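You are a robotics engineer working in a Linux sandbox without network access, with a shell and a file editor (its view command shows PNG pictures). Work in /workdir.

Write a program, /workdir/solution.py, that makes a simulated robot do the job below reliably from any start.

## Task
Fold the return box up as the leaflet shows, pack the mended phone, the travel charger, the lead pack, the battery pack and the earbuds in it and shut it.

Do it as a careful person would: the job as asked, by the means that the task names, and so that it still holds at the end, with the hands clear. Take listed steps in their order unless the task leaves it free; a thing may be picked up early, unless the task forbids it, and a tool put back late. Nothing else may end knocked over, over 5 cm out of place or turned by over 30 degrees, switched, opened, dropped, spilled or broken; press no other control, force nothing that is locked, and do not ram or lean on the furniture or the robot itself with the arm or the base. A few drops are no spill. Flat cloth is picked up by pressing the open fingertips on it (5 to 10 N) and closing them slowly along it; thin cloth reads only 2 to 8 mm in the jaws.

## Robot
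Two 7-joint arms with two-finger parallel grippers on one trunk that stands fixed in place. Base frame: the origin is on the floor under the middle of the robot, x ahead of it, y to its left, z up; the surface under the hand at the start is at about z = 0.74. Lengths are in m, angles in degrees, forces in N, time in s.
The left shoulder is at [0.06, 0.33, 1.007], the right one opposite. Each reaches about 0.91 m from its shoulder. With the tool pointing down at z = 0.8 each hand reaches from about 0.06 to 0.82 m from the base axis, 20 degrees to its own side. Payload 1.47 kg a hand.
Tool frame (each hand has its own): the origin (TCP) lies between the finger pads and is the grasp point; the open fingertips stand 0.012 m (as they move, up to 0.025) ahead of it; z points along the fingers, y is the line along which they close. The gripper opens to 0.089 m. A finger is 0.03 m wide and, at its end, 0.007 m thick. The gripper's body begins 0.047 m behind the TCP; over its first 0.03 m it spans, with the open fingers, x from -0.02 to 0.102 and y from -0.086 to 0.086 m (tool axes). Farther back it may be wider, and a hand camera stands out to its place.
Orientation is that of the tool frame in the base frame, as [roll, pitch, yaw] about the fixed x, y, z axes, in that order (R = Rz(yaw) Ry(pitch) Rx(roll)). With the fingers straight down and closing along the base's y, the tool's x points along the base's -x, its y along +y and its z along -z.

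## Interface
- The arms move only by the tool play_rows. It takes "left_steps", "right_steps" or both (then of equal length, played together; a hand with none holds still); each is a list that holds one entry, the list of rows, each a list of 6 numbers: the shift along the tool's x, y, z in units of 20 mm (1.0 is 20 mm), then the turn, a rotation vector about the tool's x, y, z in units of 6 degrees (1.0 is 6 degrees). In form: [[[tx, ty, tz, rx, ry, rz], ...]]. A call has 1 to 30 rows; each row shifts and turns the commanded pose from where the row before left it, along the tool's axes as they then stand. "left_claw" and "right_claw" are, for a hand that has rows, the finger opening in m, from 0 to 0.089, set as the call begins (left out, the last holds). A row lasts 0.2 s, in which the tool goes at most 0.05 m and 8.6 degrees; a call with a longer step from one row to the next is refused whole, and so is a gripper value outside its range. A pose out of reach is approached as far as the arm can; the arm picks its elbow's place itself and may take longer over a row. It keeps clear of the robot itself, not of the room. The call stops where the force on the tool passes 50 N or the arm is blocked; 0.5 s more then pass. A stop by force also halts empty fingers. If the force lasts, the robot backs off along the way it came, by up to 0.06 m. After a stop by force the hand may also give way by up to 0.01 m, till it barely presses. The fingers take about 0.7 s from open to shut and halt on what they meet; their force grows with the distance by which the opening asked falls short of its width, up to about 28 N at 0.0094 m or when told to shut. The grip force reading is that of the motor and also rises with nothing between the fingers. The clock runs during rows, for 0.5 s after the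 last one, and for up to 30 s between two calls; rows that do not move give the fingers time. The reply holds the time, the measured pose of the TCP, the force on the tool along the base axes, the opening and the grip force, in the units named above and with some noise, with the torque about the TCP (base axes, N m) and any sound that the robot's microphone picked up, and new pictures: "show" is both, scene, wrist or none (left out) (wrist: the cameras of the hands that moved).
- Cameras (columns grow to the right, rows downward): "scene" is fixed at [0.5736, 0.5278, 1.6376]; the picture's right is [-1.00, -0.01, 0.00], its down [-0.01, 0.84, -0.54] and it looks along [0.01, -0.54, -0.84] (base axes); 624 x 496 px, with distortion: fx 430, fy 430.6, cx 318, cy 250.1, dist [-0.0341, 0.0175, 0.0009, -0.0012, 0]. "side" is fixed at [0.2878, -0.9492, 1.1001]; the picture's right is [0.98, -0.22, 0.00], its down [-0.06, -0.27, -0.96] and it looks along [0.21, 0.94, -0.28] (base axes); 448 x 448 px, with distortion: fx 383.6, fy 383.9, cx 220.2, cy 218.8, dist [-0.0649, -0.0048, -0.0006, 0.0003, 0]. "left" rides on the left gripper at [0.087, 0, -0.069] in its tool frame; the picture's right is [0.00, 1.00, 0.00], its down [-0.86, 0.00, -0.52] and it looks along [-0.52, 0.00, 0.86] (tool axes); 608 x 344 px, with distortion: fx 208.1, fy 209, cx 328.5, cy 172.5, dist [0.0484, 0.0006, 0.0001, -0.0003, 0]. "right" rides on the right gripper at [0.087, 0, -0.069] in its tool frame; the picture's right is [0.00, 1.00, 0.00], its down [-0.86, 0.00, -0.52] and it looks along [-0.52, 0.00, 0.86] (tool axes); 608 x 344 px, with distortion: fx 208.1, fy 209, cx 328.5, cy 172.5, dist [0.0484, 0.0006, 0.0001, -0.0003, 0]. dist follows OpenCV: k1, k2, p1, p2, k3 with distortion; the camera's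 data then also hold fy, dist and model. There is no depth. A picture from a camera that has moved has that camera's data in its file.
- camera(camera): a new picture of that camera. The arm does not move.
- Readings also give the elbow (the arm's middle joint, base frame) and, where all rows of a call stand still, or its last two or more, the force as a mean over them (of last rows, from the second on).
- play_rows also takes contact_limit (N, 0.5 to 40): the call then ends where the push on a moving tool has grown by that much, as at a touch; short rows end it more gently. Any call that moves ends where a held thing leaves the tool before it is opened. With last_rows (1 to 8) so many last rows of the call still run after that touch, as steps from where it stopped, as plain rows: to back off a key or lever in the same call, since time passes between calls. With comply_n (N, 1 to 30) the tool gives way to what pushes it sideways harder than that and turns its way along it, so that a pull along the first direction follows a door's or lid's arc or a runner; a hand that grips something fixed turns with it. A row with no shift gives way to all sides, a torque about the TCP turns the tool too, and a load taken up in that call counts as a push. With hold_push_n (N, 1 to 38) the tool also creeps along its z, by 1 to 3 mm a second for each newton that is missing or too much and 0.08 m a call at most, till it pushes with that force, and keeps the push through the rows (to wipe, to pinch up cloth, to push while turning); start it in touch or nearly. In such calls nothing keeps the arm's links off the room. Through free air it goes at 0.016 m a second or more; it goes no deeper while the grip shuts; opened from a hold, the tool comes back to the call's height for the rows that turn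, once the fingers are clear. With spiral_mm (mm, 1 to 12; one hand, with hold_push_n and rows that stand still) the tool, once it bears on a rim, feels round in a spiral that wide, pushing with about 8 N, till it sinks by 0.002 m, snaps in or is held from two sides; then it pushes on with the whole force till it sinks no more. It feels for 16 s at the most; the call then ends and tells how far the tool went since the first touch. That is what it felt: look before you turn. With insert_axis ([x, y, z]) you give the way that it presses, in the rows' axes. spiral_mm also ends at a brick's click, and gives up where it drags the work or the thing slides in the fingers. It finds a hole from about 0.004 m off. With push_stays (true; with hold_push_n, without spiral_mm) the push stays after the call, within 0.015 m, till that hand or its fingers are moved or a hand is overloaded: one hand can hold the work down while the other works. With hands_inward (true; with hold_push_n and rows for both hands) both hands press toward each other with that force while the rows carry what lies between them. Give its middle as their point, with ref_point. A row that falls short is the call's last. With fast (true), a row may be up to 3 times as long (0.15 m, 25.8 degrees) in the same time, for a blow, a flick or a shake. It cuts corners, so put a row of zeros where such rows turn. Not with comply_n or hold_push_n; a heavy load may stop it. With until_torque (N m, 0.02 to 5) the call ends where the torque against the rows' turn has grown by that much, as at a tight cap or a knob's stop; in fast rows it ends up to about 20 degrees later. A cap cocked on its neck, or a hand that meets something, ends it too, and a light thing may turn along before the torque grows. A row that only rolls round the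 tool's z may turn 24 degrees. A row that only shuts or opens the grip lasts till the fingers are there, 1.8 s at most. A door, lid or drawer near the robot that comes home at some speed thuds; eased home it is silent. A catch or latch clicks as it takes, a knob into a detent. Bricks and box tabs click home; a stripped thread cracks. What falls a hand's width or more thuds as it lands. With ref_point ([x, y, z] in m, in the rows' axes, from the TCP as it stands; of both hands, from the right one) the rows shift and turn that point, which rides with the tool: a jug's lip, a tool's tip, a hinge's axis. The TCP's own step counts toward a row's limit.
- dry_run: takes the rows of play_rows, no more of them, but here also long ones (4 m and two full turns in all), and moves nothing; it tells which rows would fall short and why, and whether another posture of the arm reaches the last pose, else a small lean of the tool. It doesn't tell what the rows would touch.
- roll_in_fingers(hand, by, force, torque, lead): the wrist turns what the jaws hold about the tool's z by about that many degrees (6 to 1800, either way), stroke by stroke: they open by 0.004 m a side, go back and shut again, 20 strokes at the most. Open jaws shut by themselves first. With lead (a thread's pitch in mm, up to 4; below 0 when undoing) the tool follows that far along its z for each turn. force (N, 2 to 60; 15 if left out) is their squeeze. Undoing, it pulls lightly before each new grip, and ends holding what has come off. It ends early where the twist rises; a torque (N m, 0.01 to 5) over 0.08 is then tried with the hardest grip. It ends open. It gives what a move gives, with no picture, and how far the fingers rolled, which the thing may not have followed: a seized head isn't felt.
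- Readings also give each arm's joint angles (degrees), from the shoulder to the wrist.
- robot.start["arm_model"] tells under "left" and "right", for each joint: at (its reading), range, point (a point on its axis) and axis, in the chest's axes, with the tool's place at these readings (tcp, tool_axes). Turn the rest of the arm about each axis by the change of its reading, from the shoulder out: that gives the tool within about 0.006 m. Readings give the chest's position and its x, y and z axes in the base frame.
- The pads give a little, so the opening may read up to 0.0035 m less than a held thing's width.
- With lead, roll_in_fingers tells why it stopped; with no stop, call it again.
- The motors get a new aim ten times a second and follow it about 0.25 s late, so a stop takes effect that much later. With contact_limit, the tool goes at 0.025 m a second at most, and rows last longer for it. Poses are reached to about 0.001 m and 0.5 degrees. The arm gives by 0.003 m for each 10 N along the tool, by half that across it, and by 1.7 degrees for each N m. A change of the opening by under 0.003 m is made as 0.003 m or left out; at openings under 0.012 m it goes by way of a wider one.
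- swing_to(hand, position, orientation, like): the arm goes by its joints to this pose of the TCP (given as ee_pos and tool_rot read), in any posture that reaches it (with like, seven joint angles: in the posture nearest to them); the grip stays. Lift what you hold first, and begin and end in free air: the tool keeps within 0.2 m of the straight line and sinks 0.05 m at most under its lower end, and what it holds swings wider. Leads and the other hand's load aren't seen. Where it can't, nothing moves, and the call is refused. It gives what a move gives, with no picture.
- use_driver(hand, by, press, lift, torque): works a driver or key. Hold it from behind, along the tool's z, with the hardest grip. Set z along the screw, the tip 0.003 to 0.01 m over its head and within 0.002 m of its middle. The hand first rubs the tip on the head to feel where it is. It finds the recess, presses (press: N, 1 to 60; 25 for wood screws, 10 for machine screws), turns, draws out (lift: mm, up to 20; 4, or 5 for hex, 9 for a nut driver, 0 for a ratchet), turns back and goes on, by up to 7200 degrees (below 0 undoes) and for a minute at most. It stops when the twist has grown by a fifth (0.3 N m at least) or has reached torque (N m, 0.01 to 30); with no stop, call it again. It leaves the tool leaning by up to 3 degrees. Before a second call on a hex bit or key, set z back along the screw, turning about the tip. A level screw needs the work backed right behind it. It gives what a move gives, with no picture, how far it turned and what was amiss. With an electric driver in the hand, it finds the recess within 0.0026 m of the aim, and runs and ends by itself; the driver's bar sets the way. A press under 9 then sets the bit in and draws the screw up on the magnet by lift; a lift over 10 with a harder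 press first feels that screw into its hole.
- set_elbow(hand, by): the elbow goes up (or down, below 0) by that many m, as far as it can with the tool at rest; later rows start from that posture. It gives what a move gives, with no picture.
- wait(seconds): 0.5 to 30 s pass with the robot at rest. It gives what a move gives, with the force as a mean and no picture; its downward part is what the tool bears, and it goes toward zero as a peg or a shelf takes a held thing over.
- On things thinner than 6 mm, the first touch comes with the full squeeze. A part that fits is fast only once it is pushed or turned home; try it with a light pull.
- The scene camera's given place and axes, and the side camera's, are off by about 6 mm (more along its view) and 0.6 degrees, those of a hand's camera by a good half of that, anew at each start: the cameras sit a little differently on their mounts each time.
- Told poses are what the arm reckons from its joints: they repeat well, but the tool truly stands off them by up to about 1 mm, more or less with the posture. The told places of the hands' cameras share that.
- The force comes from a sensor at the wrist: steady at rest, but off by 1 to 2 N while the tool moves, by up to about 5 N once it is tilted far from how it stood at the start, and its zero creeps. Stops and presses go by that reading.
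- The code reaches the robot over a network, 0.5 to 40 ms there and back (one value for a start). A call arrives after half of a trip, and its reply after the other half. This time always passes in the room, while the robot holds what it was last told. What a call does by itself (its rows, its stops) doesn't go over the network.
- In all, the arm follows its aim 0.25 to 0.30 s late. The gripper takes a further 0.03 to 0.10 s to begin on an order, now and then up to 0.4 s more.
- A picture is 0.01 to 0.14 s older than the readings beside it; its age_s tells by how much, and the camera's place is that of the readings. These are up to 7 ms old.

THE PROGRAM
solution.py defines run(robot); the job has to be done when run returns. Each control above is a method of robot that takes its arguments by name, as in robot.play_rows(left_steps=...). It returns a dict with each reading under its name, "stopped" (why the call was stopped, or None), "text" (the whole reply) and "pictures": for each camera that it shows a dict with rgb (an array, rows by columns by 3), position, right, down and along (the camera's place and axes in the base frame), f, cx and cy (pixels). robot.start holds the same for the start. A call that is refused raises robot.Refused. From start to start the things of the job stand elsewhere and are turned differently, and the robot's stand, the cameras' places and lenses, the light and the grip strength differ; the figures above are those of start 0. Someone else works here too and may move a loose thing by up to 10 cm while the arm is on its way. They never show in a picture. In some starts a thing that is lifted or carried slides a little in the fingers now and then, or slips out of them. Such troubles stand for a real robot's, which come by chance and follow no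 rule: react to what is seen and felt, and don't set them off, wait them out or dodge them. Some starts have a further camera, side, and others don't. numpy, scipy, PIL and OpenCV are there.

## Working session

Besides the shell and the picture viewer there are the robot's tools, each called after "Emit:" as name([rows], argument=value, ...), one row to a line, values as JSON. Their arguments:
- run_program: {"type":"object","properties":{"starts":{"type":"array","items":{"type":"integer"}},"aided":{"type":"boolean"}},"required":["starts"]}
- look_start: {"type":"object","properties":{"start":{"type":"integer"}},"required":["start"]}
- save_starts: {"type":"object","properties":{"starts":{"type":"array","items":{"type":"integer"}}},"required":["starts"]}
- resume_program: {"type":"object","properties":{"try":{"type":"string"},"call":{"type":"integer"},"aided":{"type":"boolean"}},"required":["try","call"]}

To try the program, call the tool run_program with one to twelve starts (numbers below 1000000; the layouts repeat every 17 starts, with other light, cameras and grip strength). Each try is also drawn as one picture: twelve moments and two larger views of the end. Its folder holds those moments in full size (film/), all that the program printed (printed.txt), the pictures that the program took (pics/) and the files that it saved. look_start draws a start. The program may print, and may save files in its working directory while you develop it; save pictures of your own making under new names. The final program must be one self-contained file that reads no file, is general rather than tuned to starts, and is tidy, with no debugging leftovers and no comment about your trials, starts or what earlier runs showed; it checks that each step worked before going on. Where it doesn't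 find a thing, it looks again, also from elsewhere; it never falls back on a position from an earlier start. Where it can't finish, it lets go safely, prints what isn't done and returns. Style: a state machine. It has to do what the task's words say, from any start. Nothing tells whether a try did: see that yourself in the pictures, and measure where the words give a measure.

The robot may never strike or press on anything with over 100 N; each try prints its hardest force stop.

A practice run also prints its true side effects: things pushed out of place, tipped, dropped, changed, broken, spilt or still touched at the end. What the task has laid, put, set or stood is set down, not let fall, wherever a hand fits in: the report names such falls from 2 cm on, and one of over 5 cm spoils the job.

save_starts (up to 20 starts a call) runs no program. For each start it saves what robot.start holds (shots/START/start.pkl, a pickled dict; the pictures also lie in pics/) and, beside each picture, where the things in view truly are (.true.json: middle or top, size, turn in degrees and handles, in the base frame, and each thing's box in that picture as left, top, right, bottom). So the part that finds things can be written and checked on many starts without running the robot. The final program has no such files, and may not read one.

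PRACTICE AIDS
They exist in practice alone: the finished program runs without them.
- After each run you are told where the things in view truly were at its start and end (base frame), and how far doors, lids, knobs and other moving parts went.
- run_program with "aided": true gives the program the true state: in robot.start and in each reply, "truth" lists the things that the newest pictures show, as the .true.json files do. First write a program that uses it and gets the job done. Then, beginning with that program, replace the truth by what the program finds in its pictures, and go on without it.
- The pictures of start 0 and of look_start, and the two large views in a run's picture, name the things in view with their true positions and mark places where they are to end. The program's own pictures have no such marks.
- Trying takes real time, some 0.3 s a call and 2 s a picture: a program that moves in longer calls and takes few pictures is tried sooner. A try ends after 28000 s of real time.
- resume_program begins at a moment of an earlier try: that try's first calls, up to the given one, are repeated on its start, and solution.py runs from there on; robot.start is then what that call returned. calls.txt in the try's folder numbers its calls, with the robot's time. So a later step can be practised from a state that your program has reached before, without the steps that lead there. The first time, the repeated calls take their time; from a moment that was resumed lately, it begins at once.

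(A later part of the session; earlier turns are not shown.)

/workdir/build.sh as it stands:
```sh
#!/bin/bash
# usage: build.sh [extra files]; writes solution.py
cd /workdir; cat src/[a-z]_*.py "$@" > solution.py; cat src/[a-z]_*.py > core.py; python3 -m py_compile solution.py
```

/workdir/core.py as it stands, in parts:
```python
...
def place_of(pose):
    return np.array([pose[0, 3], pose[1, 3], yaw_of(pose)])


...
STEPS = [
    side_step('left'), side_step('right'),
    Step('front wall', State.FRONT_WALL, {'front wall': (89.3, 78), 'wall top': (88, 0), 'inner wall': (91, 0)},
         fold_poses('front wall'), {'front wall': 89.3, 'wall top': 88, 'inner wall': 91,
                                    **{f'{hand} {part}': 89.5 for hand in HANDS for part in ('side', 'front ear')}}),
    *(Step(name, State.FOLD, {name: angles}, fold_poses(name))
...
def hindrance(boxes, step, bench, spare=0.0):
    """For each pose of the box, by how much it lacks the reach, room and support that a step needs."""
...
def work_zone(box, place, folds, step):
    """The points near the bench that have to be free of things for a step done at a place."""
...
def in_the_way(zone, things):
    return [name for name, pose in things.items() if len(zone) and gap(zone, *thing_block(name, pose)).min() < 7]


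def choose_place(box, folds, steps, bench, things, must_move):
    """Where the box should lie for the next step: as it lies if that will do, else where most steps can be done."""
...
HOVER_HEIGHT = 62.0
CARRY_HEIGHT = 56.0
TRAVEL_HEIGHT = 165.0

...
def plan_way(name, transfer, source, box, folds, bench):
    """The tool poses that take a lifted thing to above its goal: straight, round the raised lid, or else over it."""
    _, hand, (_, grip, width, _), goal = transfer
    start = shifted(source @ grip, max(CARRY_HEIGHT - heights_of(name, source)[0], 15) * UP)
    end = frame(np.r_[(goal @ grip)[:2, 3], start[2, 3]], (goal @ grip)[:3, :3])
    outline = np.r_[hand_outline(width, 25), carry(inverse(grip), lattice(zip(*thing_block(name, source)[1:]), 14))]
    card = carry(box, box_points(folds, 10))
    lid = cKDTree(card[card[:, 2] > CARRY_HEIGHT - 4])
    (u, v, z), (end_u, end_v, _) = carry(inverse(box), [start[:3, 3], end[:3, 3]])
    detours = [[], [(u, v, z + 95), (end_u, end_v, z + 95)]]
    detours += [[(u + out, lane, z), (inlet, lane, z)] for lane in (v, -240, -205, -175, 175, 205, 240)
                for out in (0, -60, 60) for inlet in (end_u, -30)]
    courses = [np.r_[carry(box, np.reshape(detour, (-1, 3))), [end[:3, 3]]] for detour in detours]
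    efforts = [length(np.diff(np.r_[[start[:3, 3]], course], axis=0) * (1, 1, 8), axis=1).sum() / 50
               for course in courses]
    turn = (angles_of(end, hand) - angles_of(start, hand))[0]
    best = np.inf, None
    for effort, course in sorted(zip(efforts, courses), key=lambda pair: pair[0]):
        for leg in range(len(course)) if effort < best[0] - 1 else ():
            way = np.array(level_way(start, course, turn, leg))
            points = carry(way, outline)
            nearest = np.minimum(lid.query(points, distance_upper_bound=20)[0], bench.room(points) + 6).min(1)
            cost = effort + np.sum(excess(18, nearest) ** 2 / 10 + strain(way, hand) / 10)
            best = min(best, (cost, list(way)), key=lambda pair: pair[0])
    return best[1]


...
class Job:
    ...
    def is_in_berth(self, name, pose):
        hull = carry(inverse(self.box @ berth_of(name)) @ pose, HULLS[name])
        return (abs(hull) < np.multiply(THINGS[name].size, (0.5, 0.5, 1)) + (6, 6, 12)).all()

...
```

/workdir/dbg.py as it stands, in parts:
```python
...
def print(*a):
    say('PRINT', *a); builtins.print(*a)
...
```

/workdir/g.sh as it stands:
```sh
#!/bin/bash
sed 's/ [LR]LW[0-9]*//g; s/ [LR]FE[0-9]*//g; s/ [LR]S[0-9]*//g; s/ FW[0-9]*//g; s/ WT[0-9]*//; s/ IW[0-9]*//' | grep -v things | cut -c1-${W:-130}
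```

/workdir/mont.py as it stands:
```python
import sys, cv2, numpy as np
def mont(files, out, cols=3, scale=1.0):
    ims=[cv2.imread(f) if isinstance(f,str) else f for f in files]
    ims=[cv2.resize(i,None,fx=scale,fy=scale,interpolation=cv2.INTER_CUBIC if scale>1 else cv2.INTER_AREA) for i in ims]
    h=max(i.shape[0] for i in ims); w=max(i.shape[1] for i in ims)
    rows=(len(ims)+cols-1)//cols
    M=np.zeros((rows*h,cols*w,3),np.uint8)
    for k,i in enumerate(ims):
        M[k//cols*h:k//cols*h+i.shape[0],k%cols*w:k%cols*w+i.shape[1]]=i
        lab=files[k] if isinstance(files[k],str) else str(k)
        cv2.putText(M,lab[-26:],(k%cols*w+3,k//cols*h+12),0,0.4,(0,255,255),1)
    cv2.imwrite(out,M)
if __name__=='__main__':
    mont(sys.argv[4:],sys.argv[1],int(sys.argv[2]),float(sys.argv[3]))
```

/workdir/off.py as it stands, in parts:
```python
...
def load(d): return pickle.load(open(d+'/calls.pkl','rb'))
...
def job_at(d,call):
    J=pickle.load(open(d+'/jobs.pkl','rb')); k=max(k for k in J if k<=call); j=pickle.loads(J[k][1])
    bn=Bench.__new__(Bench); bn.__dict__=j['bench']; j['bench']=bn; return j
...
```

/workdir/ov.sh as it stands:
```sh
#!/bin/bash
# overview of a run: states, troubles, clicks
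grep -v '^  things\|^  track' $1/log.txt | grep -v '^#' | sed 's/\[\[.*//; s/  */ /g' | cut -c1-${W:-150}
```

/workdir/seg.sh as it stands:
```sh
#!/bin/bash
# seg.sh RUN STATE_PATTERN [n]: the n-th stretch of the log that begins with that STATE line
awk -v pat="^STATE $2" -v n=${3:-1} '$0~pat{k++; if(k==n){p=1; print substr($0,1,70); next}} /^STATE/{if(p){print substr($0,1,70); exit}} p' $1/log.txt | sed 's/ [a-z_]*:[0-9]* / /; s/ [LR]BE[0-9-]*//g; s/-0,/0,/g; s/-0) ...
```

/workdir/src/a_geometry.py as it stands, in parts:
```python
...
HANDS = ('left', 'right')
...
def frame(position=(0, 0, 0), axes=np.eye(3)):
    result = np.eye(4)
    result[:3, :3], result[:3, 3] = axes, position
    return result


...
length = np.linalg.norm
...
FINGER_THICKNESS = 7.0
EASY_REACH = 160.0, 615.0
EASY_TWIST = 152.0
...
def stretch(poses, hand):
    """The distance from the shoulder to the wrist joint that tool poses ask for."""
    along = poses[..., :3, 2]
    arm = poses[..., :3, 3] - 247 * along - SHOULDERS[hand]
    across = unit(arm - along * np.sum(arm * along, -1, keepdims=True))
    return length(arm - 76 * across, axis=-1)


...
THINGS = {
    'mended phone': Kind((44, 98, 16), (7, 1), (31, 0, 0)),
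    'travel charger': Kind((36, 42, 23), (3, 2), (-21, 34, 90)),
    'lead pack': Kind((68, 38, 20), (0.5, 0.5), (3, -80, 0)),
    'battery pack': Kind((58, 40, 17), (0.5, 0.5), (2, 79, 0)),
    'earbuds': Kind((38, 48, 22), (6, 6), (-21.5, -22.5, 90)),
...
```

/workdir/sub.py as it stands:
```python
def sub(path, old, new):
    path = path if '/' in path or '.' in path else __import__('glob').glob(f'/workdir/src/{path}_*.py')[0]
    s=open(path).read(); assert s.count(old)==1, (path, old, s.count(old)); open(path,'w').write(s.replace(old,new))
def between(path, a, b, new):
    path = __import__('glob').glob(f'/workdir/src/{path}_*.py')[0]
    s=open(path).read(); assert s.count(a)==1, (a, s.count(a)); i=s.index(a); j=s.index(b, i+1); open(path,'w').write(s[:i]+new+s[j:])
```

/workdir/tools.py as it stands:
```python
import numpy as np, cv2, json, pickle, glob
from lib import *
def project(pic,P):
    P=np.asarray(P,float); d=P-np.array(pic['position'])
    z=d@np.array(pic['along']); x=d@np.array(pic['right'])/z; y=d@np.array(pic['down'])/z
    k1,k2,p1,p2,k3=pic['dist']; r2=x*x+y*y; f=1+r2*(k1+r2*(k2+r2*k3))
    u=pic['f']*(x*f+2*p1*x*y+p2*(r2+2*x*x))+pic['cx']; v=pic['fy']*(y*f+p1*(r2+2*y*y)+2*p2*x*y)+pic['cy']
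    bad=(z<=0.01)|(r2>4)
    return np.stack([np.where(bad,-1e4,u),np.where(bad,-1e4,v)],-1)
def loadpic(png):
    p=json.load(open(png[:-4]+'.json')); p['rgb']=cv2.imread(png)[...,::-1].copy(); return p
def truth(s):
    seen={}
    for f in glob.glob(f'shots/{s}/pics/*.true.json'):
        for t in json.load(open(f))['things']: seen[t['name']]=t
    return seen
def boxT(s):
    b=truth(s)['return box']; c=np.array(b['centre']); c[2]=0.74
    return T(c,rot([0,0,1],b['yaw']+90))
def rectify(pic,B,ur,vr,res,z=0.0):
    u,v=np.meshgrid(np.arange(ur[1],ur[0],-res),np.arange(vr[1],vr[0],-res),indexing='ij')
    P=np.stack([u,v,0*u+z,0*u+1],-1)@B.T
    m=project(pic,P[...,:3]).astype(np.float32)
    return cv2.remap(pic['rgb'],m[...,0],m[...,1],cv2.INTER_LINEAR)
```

View /workdir/runs/072_start144/film.png

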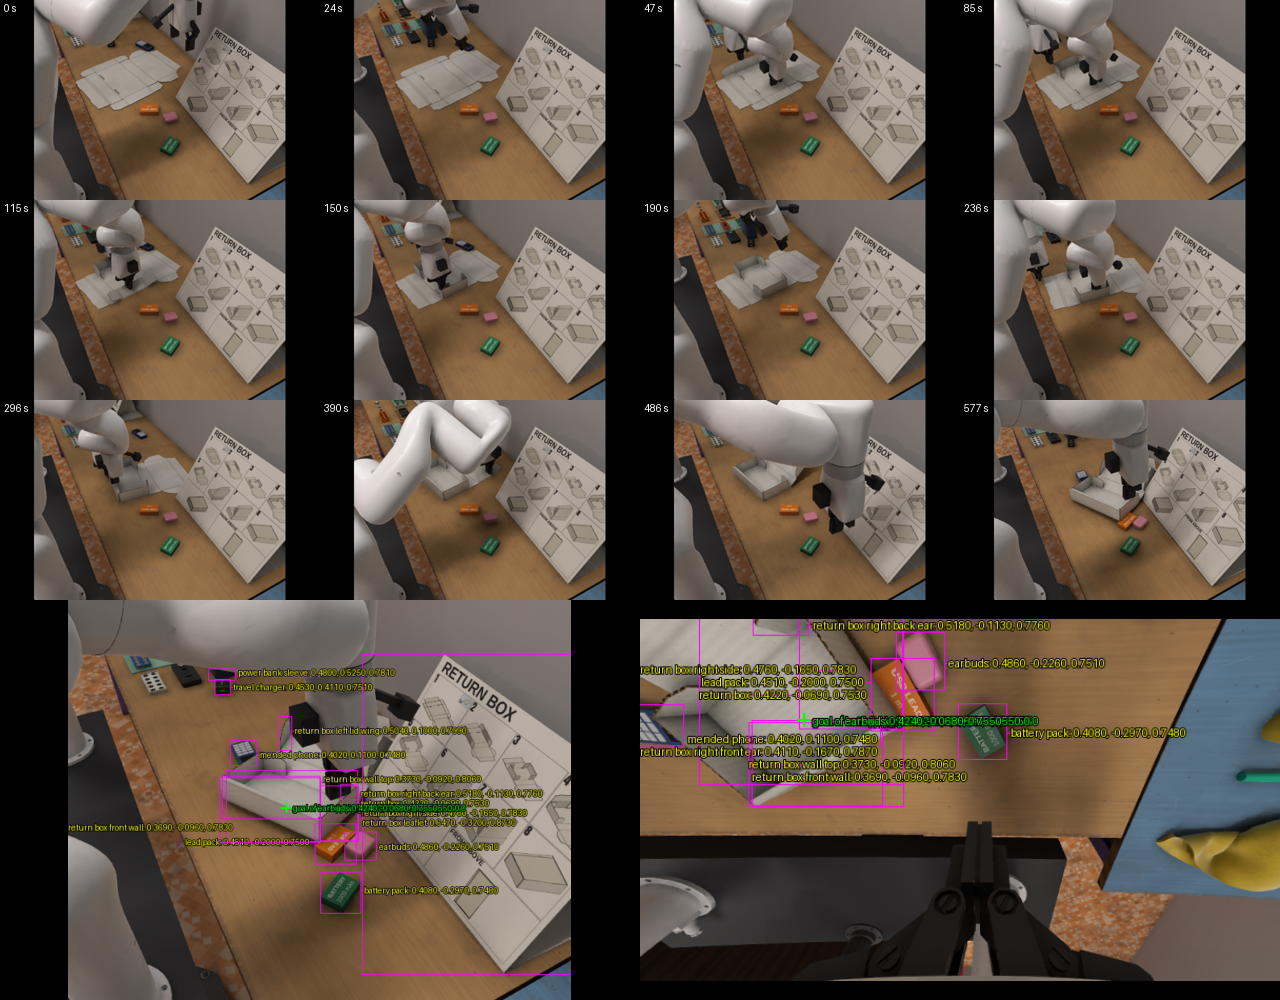

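```bash
cd /workdir && ./seg.sh runs/072_start144 PACK 1 | W=190 ./g.sh | head -22; echo; W=250 ./seg.sh runs/072_start144 FRONT_WALL 1 | W=200 ./g.sh; cat t18.py; sed -n 18,40p off.py
```

```text
STATE PACK packing call 255 471s [390.  101.   12.5]   [[36, -34, -14,
  plan mended phone 11 left 44 60 [620.7 438.1  10.3] [-80.   3. -14.] [ 420.3  107.8 -167.5] [103.  -3.  14.]
#256 475s L(50,120,190.9) F(0,0,0) R(52,-119,190.4) F(0,0,0) stops so far: 1, the hardest at 50 N | LF51 B(389,100,13)
#257 478s R(-105,-521,219.8) F(0,0,0) stops so far: 1, the hardest at 50 N | BW37 LF51 B(389,100,13)
#258 482s L(297,274,65.9) F(-1,0,0) w60.3 stops so far: 1, the hardest at 50 N | LF51 B(389,100,13)
#260 483s L(299,273,38.1) F(0,0,1) w60.3 stops so far: 1, the hardest at 50 N | LF51 B(389,100,13)
#261 485s L(300,280,11.0) F(0,0,0) w60.3 stops so far: 1, the hardest at 50 N | LF51 B(389,100,13)
#262 486s L(300,281,8.3) F(-1,0,0) w43.9 stops so far: 1, the hardest at 50 N | LF51 B(389,100,13)
#263 493s L(31,133,63.7) F(-1,1,0) w43.9 stops so far: 1, the hardest at 50 N | BW36 B(395,72,12)
#264 495s L(30,0,63.2) F(-1,0,0) w43.9 stops so far: 1, the hardest at 50 N | BW38 LF51 B(416,-69,25)
#265 496s L(32,0,37.3) F(-1,1,2) w43.9 stops so far: 1, the hardest at 50 N | BW32 L1 LF51 B(413,-71,23)
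#266 497s L(32,0,16.6) F(-1,1,1) w43.9 stops so far: 1, the hardest at 50 N stopped in row 1 (left hand): the force on the tool changed by as much as was asked; the comma
#267 499s L(32,1,17.3) F(-1,0,1) w49.1 stops so far: 1, the hardest at 50 N | BW29 LF51 B(422,-69,28)
#268 500s L(31,7,82.1) F(-1,0,0) w49.1 stops so far: 1, the hardest at 50 N | BW29 LF51 B(422,-69,28)
  placed mended phone [ 66.4 167.4 149. ] 171.1 31 tilt 0
#269 502s L(32,8,165.8) F(-1,0,0) w49.1 R(-104,-521,219.8) F(0,0,0) stops so far: 1, the hardest at 50 N | BW29 LF51 B(422,-69,28)
#270 506s L(50,119,190.1) F(-1,0,1) R(49,-120,189.9) F(0,0,0) stops so far: 1, the hardest at 50 N | BW29 LF51 B(422,-69,28)
  locate packing err [ 51.6 165.2 -15.5] {'back wall': (37, 29)} FAILED
#273 511s L(53,192,220.5) F(-1,0,0) R(-76,-395,219.7) F(0,0,0) stops so far: 1, the hardest at 50 N | B(422,-69,28)
#276 513s L(132,42,209.3) F(-1,0,1) R(58,-291,210.2) F(0,0,0) stops so far: 1, the hardest at 50 N | LF51 B(422,-69,28)
  locate packing err [ 51.6 165.2 -15.5] {'back wall': (37, 29)} FAILED
PRINT LOOK (packing): the box is not in sight

STATE FRONT_WALL front wall call 105 206s [405.2  81.5  -3.8]   [[-6, 
#106 212s L(-176,64,29.0) F(0,0,1) R(21,-51,3.6) F(1,-1,2) | B(404,80,-4)
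#107 214s R(22,-50,2.5) F(0,-3,29) | B(405,81,-4)
  track front wall err [-0.6  1.   0.5] {} 
#110 216s L(-175,64,1.8) F(0,0,0) | B(405,81,-4)
#111 217s L(-175,64,2.0) F(-1,0,0) | B(405,81,-4)
#112 218s L(-175,64,-0.1) F(0,0,2) | B(405,81,-4)
#113 219s L(-172,64,-0.3) F(-2,1,4) stops so far: 1, the hardest at 50 N stopped in row 3 (left hand): the force on the tool passed its limit at 50 N (the readings are from after the stop); the comman
PRINT FRONT_WALL (front wall): the arm was held stopped in row 3 (left hand): the force on the tool passed its limit at 50 N (the readings are from after the stop); the commanded pose is now the measu
#114 221s L(-171,64,169.4) F(0,0,0) stops so far: 1, the hardest at 50 N | B(405,81,-4)
#115 223s R(23,-51,169.2) F(0,0,0) stops so far: 1, the hardest at 50 N | B(405,81,-4)
#116 224s L(-171,64,169.4) F(0,0,0) R(23,-50,168.9) F(0,0,0) stops so far: 1, the hardest at 50 N | B(405,81,-4)
#117 227s L(50,120,189.4) F(-1,0,0) R(50,-120,190.7) F(1,1,0) stops so far: 1, the hardest at 50 N | B(405,81,-4)
  locate front wall err [0.8 1.6 0.2] {} 
STATE FRONT_WALL front wall call 119 227s [405.9  82.5  -3.8]   [[13, 
from off import *
import sys
d=sys.argv[1]; C=load(d); h=sys.argv[4] if len(sys.argv)>4 else 'left'
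for k in range(int(sys.argv[2]),int(sys.argv[3])+1):
    n,a,o,t=C[k]
    if n=='camera': continue
    print(k,n,{x:(np.round(v[0],2).tolist() if x.endswith('steps') and len(v[0])<5 else len(v[0]) if x.endswith('steps') else v) for x,v in a.items()})
    print('   ',o['clock'],o[h+'_ee_pos'],o[h+'_tool_rot'],o[h+'_force'],o[h+'_wrist_torque'],o[h+'_joint angles'],o[h+'_elbow'], o['stopped'])
def job_at(d,call):
    J=pickle.load(open(d+'/jobs.pkl','rb')); k=max(k for k in J if k<=call); j=pickle.loads(J[k][1])
    bn=Bench.__new__(Bench); bn.__dict__=j['bench']; j['bench']=bn; return j
def rgb_of(v): return np.clip(v.colour*np.array([150,115,75]),0,255).astype(np.uint8)[...,::-1].copy()
def draw(v,box,f,k=1.5,names=PANELS):
    im=cv2.resize(rgb_of(v),None,fx=k,fy=k,interpolation=cv2.INTER_CUBIC)
    idx,flat,px,nm=visible_outline(v,box,f,names); off,found=snap(v.white,px,nm,1.5)
    for p,ok in zip(px,found): cv2.circle(im,tuple(np.round(p*k+(k-1)/2).astype(int)),2,(0,200,0) if ok else (0,0,255),-1)
    return im
```

```bash
cd /workdir && python3 t18.py runs/072_start144 110 113 | cut -c1-330; python3 - <<'EOF'
from off import *
d='runs/072_start144'; C=load(d); j=job_at(d,110); print('edge',j['bench'].edge)
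print(C[113][2]['text'][-700:])
for k in range(260,269):
    t=C[k][3]['mended phone']; print(k,t['centre'],t['tilt'],t['yaw'],C[k][2]['left_ee_pos'],C[k][2]['left_tool_rot'], 'mended phone' in [x['name'] for x in (lambda tr: tr.get('things',tr) if isinstance(tr,dict) else tr)(C[k][2].get('truth',[]))])
EOF
```

```text
110 play_rows {'contact_limit': 6, 'left_steps': [[-0.02, -0.06, 1.35, 0.0, 0.0, -0.05]]}
    215.8 [0.2333, 0.1563, 0.7662] [179.8, -0.3, 86.5] [-0.5, -0.3, 0.4] [0.05, -0.08, 0.02] [9.3, -19.5, 46.6, 172.4, 33.7, 25.3, 109.5] [-0.0089, 0.3032, 1.295] None
111 play_rows {'left_steps': [[0.0, 0.0, 0.0, 0.0, 0.0, 0.0], [0.0, 0.0, 0.0, 0.0, 0.0, 0.0], [0.0, 0.0, 0.0, 0.0, 0.0, 0.0]]}
    216.9 [0.2335, 0.1563, 0.7664] [179.8, -0.3, 86.5] [-0.6, -0.3, 0.5] [0.05, -0.07, 0.02] [9.3, -19.6, 46.5, 172.4, 33.8, 25.3, 109.5] [-0.0099, 0.303, 1.2949] None
112 play_rows {'left_steps': [[0.0, 0.0, 0.12, 0.0, 0.0, 0.0], [0.0, 0.0, 0.0, 0.0, 0.0, 0.0], [0.0, 0.0, 0.0, 0.0, 0.0, 0.0]]}
    218.1 [0.2335, 0.1562, 0.7643] [179.8, -0.3, 86.5] [-0.3, 0.1, 1.9] [0.04, -0.07, 0.01] [9.0, -18.7, 46.9, 172.5, 33.6, 24.4, 109.6] [-0.005, 0.3021, 1.296] None
113 play_rows {'left_steps': 5}
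    219.2 [0.2371, 0.1564, 0.7641] [179.9, -0.3, 86.5] [-1.6, 1.4, 3.7] [0.01, -0.08, -0.02] [8.1, -18.2, 46.8, 172.1, 32.8, 24.3, 109.5] [-0.0019, 0.2998, 1.2971] stopped in row 3 (left hand): the force on the tool passed its limit at 50 N (the readings are from after the stop); the commanded pose is now the measured one
edge 220.0
09.5]
left_elbow: [-0.0019, 0.2998, 1.2971]
right_ee_pos: [0.4221, 0.0239, 0.7671]
right_tool_rot: [-165.0, -0.9, -3.7]
right_force: [-0.2, -2.0, 3.7]
right_wrist_torque: [-0.02, 0.07, 0.04]
right_width: 0.0
right_grasp_force: 16.7
right_joint angles: [10.4, 25.1, 30.3, 130.8, -5.8, 16.7, 46.2]
right_elbow: [0.2179, -0.2738, 1.253]
left joints allow a turn about the tool's z of: [350.0, -10.0]
chest position: [0.0, -0.0, 1.0072]
chest axes: [[1.0, 0.0, 0.0002], [0.0, 1.0, 0.0], [-0.0002, 0.0, 1.0]]
stops so far: 1, the hardest at 50 N
stopped in row 3 (left hand): the force on the tool passed its limit at 50 N (the readings are from after the stop); the commanded pose is now the measured one
260 [0.62, 0.441, 0.748] 0 11.0 [0.6239, 0.4278, 0.7983] [179.8, 14.3, -77.9] True
261 [0.62, 0.441, 0.748] 0 11.0 [0.623, 0.4346, 0.7712] [179.8, 14.3, -78.0] True
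262 [0.621, 0.442, 0.748] 0 12.0 [0.6229, 0.4345, 0.7711] [179.8, 14.3, -78.0] True
263 [0.392, 0.238, 0.797] 5 -167.0 [0.3905, 0.2431, 0.8266] [-179.9, 13.8, 102.3] True
264 [0.42, 0.108, 0.796] 5 -168.0 [0.4185, 0.1128, 0.8261] [-179.9, 13.8, 102.3] True
265 [0.421, 0.109, 0.771] 2 -167.0 [0.4195, 0.114, 0.8001] [179.7, 14.3, 102.6] True
266 [0.421, 0.108, 0.751] 2 -167.0 [0.4195, 0.1133, 0.7794] [179.7, 14.2, 102.7] True
267 [0.419, 0.112, 0.756] 9 -168.0 [0.4195, 0.1141, 0.7795] [179.7, 14.2, 102.7] True
268 [0.402, 0.11, 0.748] 0 177.0 [0.4177, 0.1205, 0.8443] [179.8, 14.0, 102.8] True
```

```bash
cd /workdir && cat > t42.py <<'EOF'
# how things hang in the fingers while carried
from off import *
import sys,glob,re
for d in sys.argv[1:]:
    try: C=load(d); L=open(d+'/log.txt').read()
    except Exception: continue
    base=int(open(d+'/base.txt').read())
    out=[]
    for m in re.finditer(r'^#(\d+) \S+ set_down:\d+ ([LR])\(\S+ \S+ w([\d.]+)',L,re.M):
        k=int(m[1])-base; n,a,o,t=C[k]
        if 'contact_limit' in a or 'left_claw' in a or 'right_claw' in a: continue
        if k+1>=len(C) or 'contact_limit' not in C[k+1][1]: continue
        h='left' if m[2]=='L' else 'right'
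        p=np.array(o[h+'_ee_pos'])
        name=min(THINGS,key=lambda n: length(np.array(t[n]['centre'])-p))
        if length(np.array(t[name]['centre'])-p)>0.06: continue
        z=t[name]['centre'][2]*1000-740-t[name]['size'][2]*500
        inbox=z-26
        if abs(inbox-1.3)>3.2 or t[name]['tilt']>3: out.append(f"{name[:4]} dz{inbox-2.7:.0f} tilt{t[name]['tilt']} w{m[3]}")
    if out: print(d[5:],out)
EOF
python3 t42.py runs/06[0-9]_* runs/07*
```

```text
065_start125 ['mend dz-5 tilt0 w44.1']
071_start141 ['batt dz3 tilt0 w58.0']
072_start143 ['earb dz-5 tilt1 w38.0']
072_start144 ['mend dz-9 tilt3 w43.9', 'mend dz-6 tilt2 w43.9']
072_start145 ['trav dz-5 tilt0 w36.4']
```

```bash
cd /workdir && cat > t43.py <<'EOF'
from off import *
import sys,re,os
for d in sys.argv[1:]:
    if not os.path.exists(d+'/log.txt'): continue
    L=open(d+'/log.txt').read()
    ms=list(re.finditer(r'^#(\d+) \S+ (\S+) (.*?)stopped in row (\d+) \((\w+) hand\): the force on the tool passed',L,re.M))
    if not ms: continue
    try: C=load(d); base=int(open(d+'/base.txt').read())
    except Exception: continue
    for m in ms:
        k=int(m[1])-base; o=C[k][2]; h=m[5]
        try: e=job_at(d,int(m[1]))['bench'].edge
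        except Exception: e=None
        print(d[5:],m[1],m[2],m[3][:34],'row',m[4],h,o[h+'_ee_pos'],'edge',e,np.round(o[h+'_joint angles']).astype(int).tolist(),re.findall(r'hardest at (\d+)',o['text']))
EOF
python3 t43.py runs/04* runs/05* runs/06* runs/07*
```

```text
058_start108 23 hold:1582 R(23,-61,3.6) F(-0,-0,2) stops so  row 4 right [0.538, -0.0657, 0.7674] edge 368.0 [5, 31, 22, 115, 1, 32, 14] ['50']
063_start127 112 engage:1621 L(-171,63,0.4) F(0,0,1) stops so f row 3 left [0.2296, 0.1527, 0.7648] edge 220.0 [11, -19, 46, 173, 34, 24, 118] ['50']
065_start125 333 shut:1949 R(-53,4,83.5) F(-6,-1,8) w71.7 sto row 3 right [0.3929, 0.0088, 0.8416] edge 372.0 [46, 11, 1, 126, -3, 42, -148] ['56']
072_start144 113 engage:1646 L(-172,64,-0.3) F(-2,1,4) stops so row 3 left [0.2371, 0.1564, 0.7641] edge 220.0 [8, -18, 47, 172, 33, 24, 110] ['50']
```

```bash
cd /workdir && cat > t44.py <<'EOF'
from off import *
import sys,re,os
for d in sys.argv[1:]:
    try: C=load(d); L=open(d+'/log.txt').read()
    except Exception: continue
    best=max(((c[2][h+'_joint angles'][3],k,h) for k,c in enumerate(C) for h in HANDS if c[2][h+'_ee_pos'][2]<0.775),default=None)
    if best and best[0]>163:
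        j,k,h=best; o=C[k][2]
        P=frame(np.array(o[h+'_ee_pos'])*1000-(0,0,740),Rotation.from_euler('xyz',o[h+'_tool_rot'],degrees=True).as_matrix())
        print(d[5:],k,h,np.round(o[h+'_joint angles']).astype(int).tolist(),o[h+'_ee_pos'],'stretch %.0f'%stretch(P,h),'STOP' if 'passed its limit' in L else '')
print([ (j['range']) for j in C[0][2]['arm_model']['left']['joints']] if 'joints' in C[0][2]['arm_model']['left'] else C[0][2]['arm_model']['left'])
EOF
python3 t44.py runs/05* runs/06* runs/07* | cut -c1-400; python3 t18.py runs/072_start144 120 130 | grep -v play_rows | cut -c1-200
```

```text
052_start102 106 left [-13, -13, 68, 164, 31, 24, 124] [0.2546, 0.1195, 0.7623] stretch 212 
053_start106 265 right [20, -6, -3, 164, -1, 22, -150] [0.3424, -0.2448, 0.7683] stretch 220 
053_start109 140 left [6, -10, 46, 167, 19, 21, 128] [0.255, 0.129, 0.7621] stretch 203 
053_start110 106 left [19, -20, 37, 174, 30, 25, 125] [0.2231, 0.1585, 0.7673] stretch 161 STOP
053_start111 144 left [-10, -9, 22, 166, 9, 22, 95] [0.3404, 0.28, 0.7696] stretch 210 
054_start110 33 left [30, -8, -24, 166, -9, 22, -65] [0.344, 0.2907, 0.7671] stretch 211 
054_start111 289 right [-12, -9, 11, 167, 5, 22, 18] [0.3417, -0.3407, 0.7681] stretch 206 
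054_start112 131 left [20, -9, 40, 165, 15, 22, 134] [0.2228, 0.0908, 0.7669] stretch 213 
054_start113 249 left [-6, -23, 13, 179, 13, 24, 100] [0.2804, 0.3203, 0.769] stretch 145 
057_start114 272 right [36, -8, -14, 166, -5, 22, -17] [0.3242, -0.2164, 0.7686] stretch 212 
057_start116 112 left [0, -13, 63, 164, 28, 24, 125] [0.2217, 0.0877, 0.7674] stretch 215 
063_start127 134 left [16, -20, 41, 174, 32, 26, 117] [0.2269, 0.1565, 0.7681] stretch 165 STOP
063_start129 149 left [-9, -22, 76, 163, 46, 30, 112] [0.2174, 0.0903, 0.768] stretch 210 
063_start130 269 left [2, -18, -7, 175, -5, 22, 105] [0.3016, 0.3403, 0.769] stretch 165 
063_start131 259 right [54, -10, -34, 166, -15, 23, -7] [0.3207, -0.2186, 0.7691] stretch 208 
063_start132 121 left [7, -11, 55, 165, 24, 23, 129] [0.2185, 0.0874, 0.7672] stretch 214 
064_start127 123 left [6, -20, 52, 171, 37, 27, 119] [0.2315, 0.1438, 0.7683] stretch 178 
065_start123 303 right [46, -7, -31, 164, -10, 22, -143] [0.3418, -0.2397, 0.7682] stretch 219 
070_start126 96 left [-3, -12, 60, 166, 27, 23, 129] [0.2454, 0.1159, 0.7632] stretch 207 
070_start128 319 right [23, -10, -29, 167, -13, 22, 30] [0.341, -0.3427, 0.7679] stretch 205 
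070_start133 105 left [2, -10, 59, 164, 22, 23, 130] [0.2247, 0.0867, 0.7668] stretch 219 
071_start136 131 left [-19, -22, 77, 163, 47, 31, 112] [0.2525, 0.1207, 0.7677] stretch 210 
071_start140 59 right [-8, -5, 2, 163, 1, 22, -23] [0.3604, -0.3594, 0.766] stretch 226 
072_start143 92 left [-2, -10, 56, 165, 23, 22, 130] [0.2527, 0.1165, 0.7635] stretch 211 
072_start144 135 left [13, -20, 42, 173, 33, 26, 107] [0.233, 0.1611, 0.7686] stretch 165 STOP
072_start145 337 right [12, -9, -16, 167, -6, 22, 25] [0.3428, -0.342, 0.7688] stretch 207 
072_start147 33 left [-17, -18, 20, 175, 15, 23, 98] [0.2999, 0.3403, 0.769] stretch 164 
{'at': [42.0, -14.86, -4.36, 114.48, -1.13, 80.38, -142.03], 'range': [[-175.0, 175.0], [-116.0, 118.0], [-175.0, 175.0], [-3.0, 181.0], [-175.0, 175.0], [-95.0, 178.0], [-175.0, 175.0]], 'point': [[0.06, 0.33, 0.0], [0.06, 0.33, 0.0], [0.0042, 0.3803, 0.2832], [0.0444, 0.3494, 0.2966], [0.3218, 0.1348, 0.3155], [0.3218, 0.1348, 0.3155], [0.3816, 0.0881, 0.2185]], 'axis': [[0.0, 0.0, -1.0], [0.669
    233.4 [0.2337, 0.1569, 0.7954] [-180.0, 0.4, 86.1] [-0.5, -0.2, 0.3] [0.03, -0.07, -0.01] [14.6, -29.2, 39.3, 172.2, 32.6, 35.4, 108.8] [-0.052, 0.325, 1.2831] None
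    235.6 [0.2334, 0.1568, 0.7956] [-180.0, 0.4, 86.1] [-0.5, 0.2, 0.4] [-0.02, -0.06, -0.01] [14.7, -29.2, 39.3, 172.2, 32.7, 35.4, 108.8] [-0.052, 0.325, 1.2831] None
    237.6 [0.2312, 0.1556, 0.7684] [-179.9, 0.3, 86.6] [-0.7, 0.0, 0.3] [0.02, -0.09, -0.01] [12.9, -19.9, 42.7, 172.9, 33.2, 25.6, 109.9] [-0.0099, 0.3089, 1.2959] None
    238.8 [0.2313, 0.1556, 0.7685] [180.0, 0.4, 86.6] [-0.6, 0.1, 0.3] [0.0, -0.08, 0.0] [12.9, -20.0, 42.6, 172.9, 33.2, 25.6, 109.8] [-0.0102, 0.3101, 1.2958] None
    240.0 [0.231, 0.1554, 0.7643] [180.0, 0.4, 86.6] [-0.6, 0.0, 0.6] [0.02, -0.08, 0.0] [12.4, -18.4, 43.2, 173.0, 33.0, 23.9, 110.1] [-0.003, 0.3071, 1.2969] None
    241.1 [0.232, 0.1556, 0.7642] [-180.0, 0.2, 86.6] [-1.5, 1.4, 6.5] [0.12, -0.05, 0.01] [12.0, -18.2, 43.4, 172.8, 32.4, 23.9, 110.4] [-0.001, 0.3061, 1.297] None
    242.7 [0.2408, 0.1556, 0.7643] [-179.6, 0.2, 86.5] [-5.7, 1.2, 3.9] [0.08, 0.04, 0.01] [9.5, -16.5, 43.2, 171.6, 30.2, 23.7, 110.0] [0.0079, 0.3018, 1.2989] None
    243.9 [0.2411, 0.1556, 0.7643] [-179.5, 0.2, 86.5] [-7.4, 0.3, 3.2] [0.05, 0.06, 0.01] [9.3, -16.4, 43.2, 171.4, 30.1, 23.8, 109.8] [0.0089, 0.3019, 1.299] None
    247.2 [0.2704, 0.1563, 0.8072] [-179.2, 0.0, 86.5] [-12.3, 6.4, 10.8] [0.11, 0.19, -0.07] [6.4, -24.0, 38.3, 166.1, 25.9, 36.7, 107.3] [-0.0252, 0.3071, 1.291] None
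```

```bash
cd /workdir && cat plan.py; grep -n "passed its limit" runs/053_start110/log.txt | cut -c1-200; ls shots | tr '\n' ' '
```

```text
from tools import *
from mont import mont
ims=[]
for s in range(17):
    acc=None
    for c in ('scene','left','right'):
        pic=loadpic(f'shots/{s}/pics/000_{c}.png')
        if c!='scene': pic['rgb'][235:]=0
        im=rectify(pic,T([0,0,0.74]),(0.16,0.96),(-0.5,0.55),0.003)[...,::-1].copy()
        if acc is None: acc=im
        else:
            m=im.sum(-1)>0
            Y=(0.55-0.003*np.arange(im.shape[1]))[None,:]+0*m
            B=boxT(s)
            m&=(Y>B[1,3]) if c=='left' else (Y<=B[1,3])
            acc[m]=im[m]
    im=acc
    for x in (0.2,0.3,0.4,0.5,0.6,0.7,0.8,0.9):
        r=int((0.96-x)/0.003); cv2.line(im,(0,r),(8,r),(0,0,255),1); cv2.line(im,(340,r),(350,r),(0,0,255),1)
    cv2.putText(im,f"{s}: {B[0,3]:.2f},{B[1,3]:.2f},{np.degrees(np.arctan2(B[1,0],B[0,0])):.0f}",(5,28),0,0.5,(0,0,255),1)
    ims.append(im)
mont(ims,'v/a.png',5,1.0)
75:#84 164s engage:1371 L(-170,62,0.1) F(-1,4,13) stops so far: 1, the hardest at 50 N stopped in row 3 (left hand): the force on the tool passed its limit at 50 N (the readings are from after the sto
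76:PRINT FRONT_WALL (front wall): the arm was held up: stopped in row 3 (left hand): the force on the tool passed its limit at 50 N (the readings are from after the stop); the commanded pose is now th
302:#302 549s set_down:1627 L(35,-4,55.5) F(-1,0,2) w44.0 stops so far: 2, the hardest at 50 N stopped in row 2 (left hand): the force on the tool passed its limit at 50 N (the readings are from after
0 1 10 11 12 13 14 15 16 2 3 4 5 6 7 8 9 
```

```bash
cd /workdir && cat > t45.py <<'EOF'
from off import *
import core,glob,sys
seen={}
for d in sorted(glob.glob('runs/06[3-9]_*')+glob.glob('runs/07*')):
    s=int(d.split('start')[1])
    try:
        J=pickle.load(open(d+'/jobs.pkl','rb'))
        if min(J)<40: seen[s%17]=d
    except Exception: pass
for lay,d in sorted(seen.items()):
    J=pickle.load(open(d+'/jobs.pkl','rb')); j=job_at(d,min(J))
    for low in map(float,sys.argv[1:]):
        core.EASY_REACH=(low,615.0)
        box=j['box']; folds={}; out=[]; things=dict(j['things'])
        for i,st in enumerate(STEPS[:7]):
            place=choose_place(box,folds,STEPS[i:],j['bench'],things,False) if i else box
            for n in in_the_way(work_zone(box,place,folds,st),things): del things[n]
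            h=hindrance(place[None],st,j['bench'])[0]; ms=min(stretch(place@p,hd) for hd,p in st.poses)
            if place is not box or h>1 or ms<195: out.append(f"{st.name[:1]+st.name.split()[-1][:2]}{place_of(place).round().astype(int).tolist() if place is not box else ''} h{h:.0f} s{ms:.0f}")
            box=place; folds.update({k:v[0] for k,v in st.folds.items()}); folds.update(st.settles)
        print(lay,low,'parks',5-len(things),*out)
EOF
python3 t45.py 160 190
```

```text
0 160.0 parks 1 rsi[453, 60, 16] h0 s321 fwa[437, 80, 8] h0 s212
0 190.0 parks 1 rsi[453, 60, 16] h0 s321 fwa[437, 80, 8] h0 s212
1 160.0 parks 1 rwi[397, -60, 12] h0 s466 rli h0 s193
1 190.0 parks 2 rwi[405, -40, 16] h0 s451
2 160.0 parks 3 fwa[445, 20, 4] h0 s255 ffl[445, 40, 16] h0 s475
2 190.0 parks 3 fwa[445, 20, 4] h0 s255 ffl[445, 40, 16] h0 s475
3 160.0 parks 2 ffl[445, 40, 16] h0 s475
3 190.0 parks 2 ffl[445, 40, 16] h0 s475
4 160.0 parks 1 rsi[417, 40, 4] h0 s250
4 190.0 parks 1 rsi[417, 40, 4] h0 s250
5 160.0 parks 2 lwi[485, 200, -16] h0 s567 ffl[485, 180, 20] h0 s604
5 190.0 parks 2 lwi[485, 200, -16] h0 s567 ffl[485, 180, 20] h0 s604
6 160.0 parks 1 rwi[445, 40, 16] h0 s463
6 190.0 parks 1 rwi[445, 40, 16] h0 s463
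7 160.0 parks 1 fwa[433, 80, 8] h0 s209
7 190.0 parks 1 fwa[433, 80, 8] h0 s209
8 160.0 parks 1 lsi h27 s133 fwa[405, 80, -4] h0 s171 rwi[389, 100, 12] h0 s408
8 190.0 parks 1 lsi h57 s133 fwa[421, 80, 8] h0 s201 rwi[413, 80, 20] h0 s410
9 160.0 parks 1 rsi[417, 40, 4] h0 s250
9 190.0 parks 1 rsi[417, 40, 4] h0 s250
10 160.0 parks 1 rsi[417, -40, 16] h0 s251 fwa[393, 20, 0] h0 s217
10 190.0 parks 1 rsi[425, -20, 16] h0 s264 fwa[393, 20, 0] h0 s217
11 160.0 parks 1 lsi h2 s158 fwa[365, 60, 0] h0 s168 rwi[365, 60, 8] h0 s405
11 190.0 parks 1 lsi h32 s158 fwa[365, 20, 0] h0 s203 rwi[365, 40, 12] h0 s399
12 160.0 parks 1 rsi[425, -20, 16] h0 s264 fwa[393, 20, 0] h0 s217
12 190.0 parks 1 rsi[409, 0, 8] h0 s233 fwa[393, 20, 0] h0 s217
13 160.0 parks 1 ffl[401, 20, 4] h0 s427
13 190.0 parks 1 ffl[401, 20, 4] h0 s427
14 160.0 parks 0 rsi[401, 20, 0] h0 s218
14 190.0 parks 0 rsi[393, 20, 0] h0 s211
15 160.0 parks 1 fwa[445, 40, 0] h0 s233 ffl[445, 40, 16] h0 s475
15 190.0 parks 1 fwa[445, 40, 0] h0 s233 ffl[445, 40, 16] h0 s475
16 160.0 parks 0 lwi[425, -20, 16] h0 s435
16 190.0 parks 0 lwi[425, -20, 16] h0 s435
```

```bash
cd /workdir && python3 - <<'EOF'
from sub import *
sub('a',"EASY_REACH = 160.0, 615.0","EASY_REACH = 188.0, 615.0")
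sub('g',"CARRY_HEIGHT = 56.0\n","RIM_HEIGHT = 52.0\nCARRY_HEIGHT = RIM_HEIGHT + 17  # leaves room for a load that sags in the fingers\n")
sub('g',"card[:, 2] > CARRY_HEIGHT - 4]","card[:, 2] > RIM_HEIGHT]")
EOF
grep -n "CARRY_HEIGHT\|HOVER_HEIGHT" src/*.py | cut -c1-170; for r in 145 148; do ./ov.sh runs/072_start$r | grep -A14 "STATE PACK" | grep -v locate | cut -c1-150; done
```

```text
src/g_plans.py:71:HOVER_HEIGHT = 62.0
src/g_plans.py:73:CARRY_HEIGHT = RIM_HEIGHT + 17  # leaves room for a load that sags in the fingers
src/g_plans.py:111:    tools = np.array([tool, drawn_back(tool), *(raised(drawn_back(tool), height) for height in (HOVER_HEIGHT, 120))])
src/g_plans.py:170:    start = shifted(source @ grip, max(CARRY_HEIGHT - heights_of(name, source)[0], 15) * UP)
src/h_job.py:499:        self.hover(transfer, source, max(HOVER_HEIGHT, heights_of(name, source)[1] + 10))
src/h_job.py:515:            self.hover(transfer, known, HOVER_HEIGHT)
STATE PACK packing call 236 439s [417.7 40.9 8.6] 
 plan mended phone 7 left 44 60 [420.3 290.8 18.8] [-71. -0. -0.] [448.3 45.6 8.6] [-81. -0. -0.]
 placed mended phone [ 32.4 -0.1 -180. ] 1.4 0 tilt 0
STATE INSPECT packing call 252 466s [417.6 41. 8.5] 
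 stray mended phone 2 at [32. -0. 11.] tilt 0 e[2. 1. 1.] dyaw -0 tilt 0
STATE PACK packing call 252 466s [417.6 41. 8.5] 
 plan travel charger 4 right 36 52 [ 461.6 -196.8 92.3] [ 2. -0. -0.] [391.8 71.5 98.5] [ 9. -0. -0.]
PRINT PACK (packing): the load left the fingers
STATE INSPECT packing call 266 485s [417.5 40.9 8.5] 
 stray travel charger 2 at [ -3. -177. 11.] tilt 0 e[1. 7. 4.] dyaw 87 tilt 0
 stray travel charger 6 at [ -3. -177. 11.] tilt 0 e[2. 3. 2.] dyaw 89 tilt 0
STATE PACK packing call 275 497s [417.5 40.9 8.5] 
 plan travel charger 4 right 36 52 [ 443.5 -132.5 94.2] [ 4. -0. -0.] [391.7 71.4 98.5] [ 9. -0. -0.]
 placed travel charger [-23.9 34.2 -91. ] 3.0 1 tilt 0
STATE INSPECT packing call 291 522s [417.8 40.8 8.5] 
 stray travel charger 2 at [-24. 34. 14.] tilt 0 e[-2. 0. 2.] dyaw -88 tilt 0
 stray travel charger 6 at [-24. 34. 14.] tilt 0 e[-3. 0. 2.] dyaw -89 tilt 0
 plan travel charger 6 left 36 52 [385.5 70.1 99.2] [ 9. 0. -0.] [380. 280. 99.2] [ 9. 0. -0.]
 placed travel charger [ 4. 242.4 -89. ] 209.9 1 tilt 0
STATE PACK packing call 314 560s [417.6 41. 8.4] 
 plan travel charger 3 left 36 52 [383.7 280.9 99.2] [ 9. -0. -0.] [391.8 71.5 98.4] [ 8. -0. -0.]
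 placed travel charger [-21.8 34.8 -91. ] 1.2 1 tilt 0
STATE INSPECT packing call 330 585s [417.6 41. 8.5] 
 stray travel charger 2 at [-22. 35. 14.] tilt 0 e[-2. 1. 2.] dyaw -87 tilt 0
STATE PACK packing call 330 585s [417.6 41. 8.5] 
 plan lead pack 4 right 68 84 [ 346.4 -338.3 66.9] [-23. -0. -0.] [432.4 -37.7 8.5] [-82. -0. -0.]
 placed lead pack [ 2.6 -79.4 179. ] 0.7 1 tilt 0
STATE INSPECT packing call 346 611s [417.7 40.9 8.6] 
 stray lead pack 2 at [ 3. -79. 13.] tilt 0 e[1. 2. 3.] dyaw 0 tilt 0
STATE PACK packing call 346 611s [417.7 40.9 8.6] 
 plan battery pack 4 right 58 74 [ 363.3 -233.8 158.5] [-111. -0. -0.] [407.9 119.3 8.6] [99. -0. -0.]
 placed battery pack [ 3.6 80.4 -180. ] 2.2 0 tilt 0
STATE INSPECT packing call 363 643s [417.3 40.8 8.5] 
 stray battery pack 2 at [ 4. 80. 11.] tilt 0 e[-0. 1. 2.] dyaw -1 tilt 0
STATE PACK packing call 363 643s [417.3 40.8 8.5] 
 plan earbuds 4 right 38 54 [ 482.5 -284.9 22.1] [112. -0. -0.] [399.3 15.3 98.5] [188. -0. -0.]
 placed earbuds [-19.7 -22.2 -90. ] 1.8 0 tilt 0
STATE INSPECT packing call 379 672s [417.6 41. 8.6] 
 stray earbuds 2 at [-20. -22. 14.] tilt 0 e[ 4. 7. 12.] dyaw -63 tilt 64
 stray earbuds 6 at [-20. -22. 14.] tilt 0 e[-1. 1. 2.] dyaw 89 tilt 0
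STATE SHUT shutting the lid call 388 684s [417.6 41. 8.6] 
STATE DONE [] call 408 724s [417.1 41.9 9. ] 
STATE PACK packing call 233 435s [395.9 20.1 -0.1] 
 plan mended phone 7 left 44 60 [347.1 231.8 34.2] [124. -0. -0.] [426.9 20. -0.1] [90. -0. -0.]
 placed mended phone [ 32. 2. 180.] 2.2 0 tilt 0
STATE INSPECT packing call 249 465s [395.8 20.2 -0.1] 
 stray mended phone 2 at [32. 2. 11.] tilt 0 e[-0. 0. -1.] dyaw -0 tilt 0
STATE PACK packing call 249 465s [395.8 20.2 -0.1] 
 plan travel charger 3 right 36 52 [ 340.5 -218.7 42.6] [133. -0. -0.] [374.8 54.2 89.9] [180. -0. -0.]
 placed travel charger [-21. 34. 90.] 0.0 0 tilt 0
STATE INSPECT packing call 265 497s [395.8 20.3 -0.1] 
 stray travel charger 2 at [-21. 34. 14.] tilt 0 e[-0. 1. 1.] dyaw 89 tilt 0
STATE PACK packing call 265 497s [395.8 20.3 -0.1] 
 plan lead pack 4 right 68 84 [ 397.4 -297.2 109. ] [19. -0. -0.] [398.7 -59.7 -0.1] [-90. -0. -0.]
 placed lead pack [ 4. -77. 180.] 3.2 0 tilt 0
STATE INSPECT packing call 282 528s [396. 20.3 0. ] 
 stray lead pack 2 at [ 4. -77. 13.] tilt 0 e[ 0. -0. 3.] dyaw -1 tilt 0
STATE PACK packing call 282 528s [396. 20.3 0. ] 
 plan battery pack 4 right 58 74 [ 504.3 -304. 90.8] [ 1. -0. -0.] [398. 99.3 0. ] [-90. -0. -0.]
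PRINT PACK (packing): the load left the fingers
STATE INSPECT packing call 298 551s [395.9 20.1 0. ] 
 stray battery pack 2 at [ 91. -255. 8.] tilt 0 e[1. 1. 2.] dyaw -0 tilt 0
 stray battery pack 6 at [ 91. -255. 8.] tilt 0 e[1. 1. 2.] dyaw -0 tilt 0
STATE PACK packing call 307 563s [395.9 20.1 0. ] 
 plan battery pack 4 right 58 74 [ 487.4 -234.1 73.9] [164. -0. -0.] [397.9 99.1 0. ] [90. -0. -0.]
 placed battery pack [ 3. 79. 180.] 1.0 0 tilt 0
STATE INSPECT packing call 324 593s [396.1 20.1 -0.1] 
 stray battery pack 2 at [ 3. 79. 11.] tilt 0 e[ 1. -2. 4.] dyaw 0 tilt 0
STATE PACK packing call 324 593s [396.1 20.1 -0.1] 
 plan earbuds 4 right 38 54 [ 519. -406. 25.3] [115. -0. -0.] [374.5 -2.4 89.9] [180. -0. -0.]
PRINT PACK (packing): the load left the fingers
STATE INSPECT packing call 338 618s [395.8 20.2 0.1] 
 stray earbuds 2 at [ 69. -266. 11.] tilt 0 e[1. 2. 5.] dyaw -88 tilt 0
 stray earbuds 6 at [ 69. -266. 11.] tilt 0 e[1. 0. 1.] dyaw 90 tilt 0
STATE PACK packing call 347 629s [395.8 20.2 0.1] 
 plan earbuds 4 right 38 54 [ 464.8 -245.8 51.7] [142. -0. -0.] [374.3 -2.3 90.1] [180. -0. -0.]
 placed earbuds [-21. -22. -90.] 0.7 0 tilt 0
STATE INSPECT packing call 364 659s [395.9 20.1 0. ] 
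 stray earbuds 2 at [-21. -22. 14.] tilt 0 e[ 1. -1. 4.] dyaw -89 tilt 0
STATE SHUT shutting the lid call 364 659s [395.9 20.1 0. ] 
STATE DONE [] call 384 700s [398. 19.5 -0.3] 
```

```bash
cd /workdir && python3 - <<'EOF'
from sub import *
sub('h',"+ (6, 6, 12)).all()","+ (7, 7, 12)).all()")
EOF
./build.sh dbg.py
```

```text
(no output)
```

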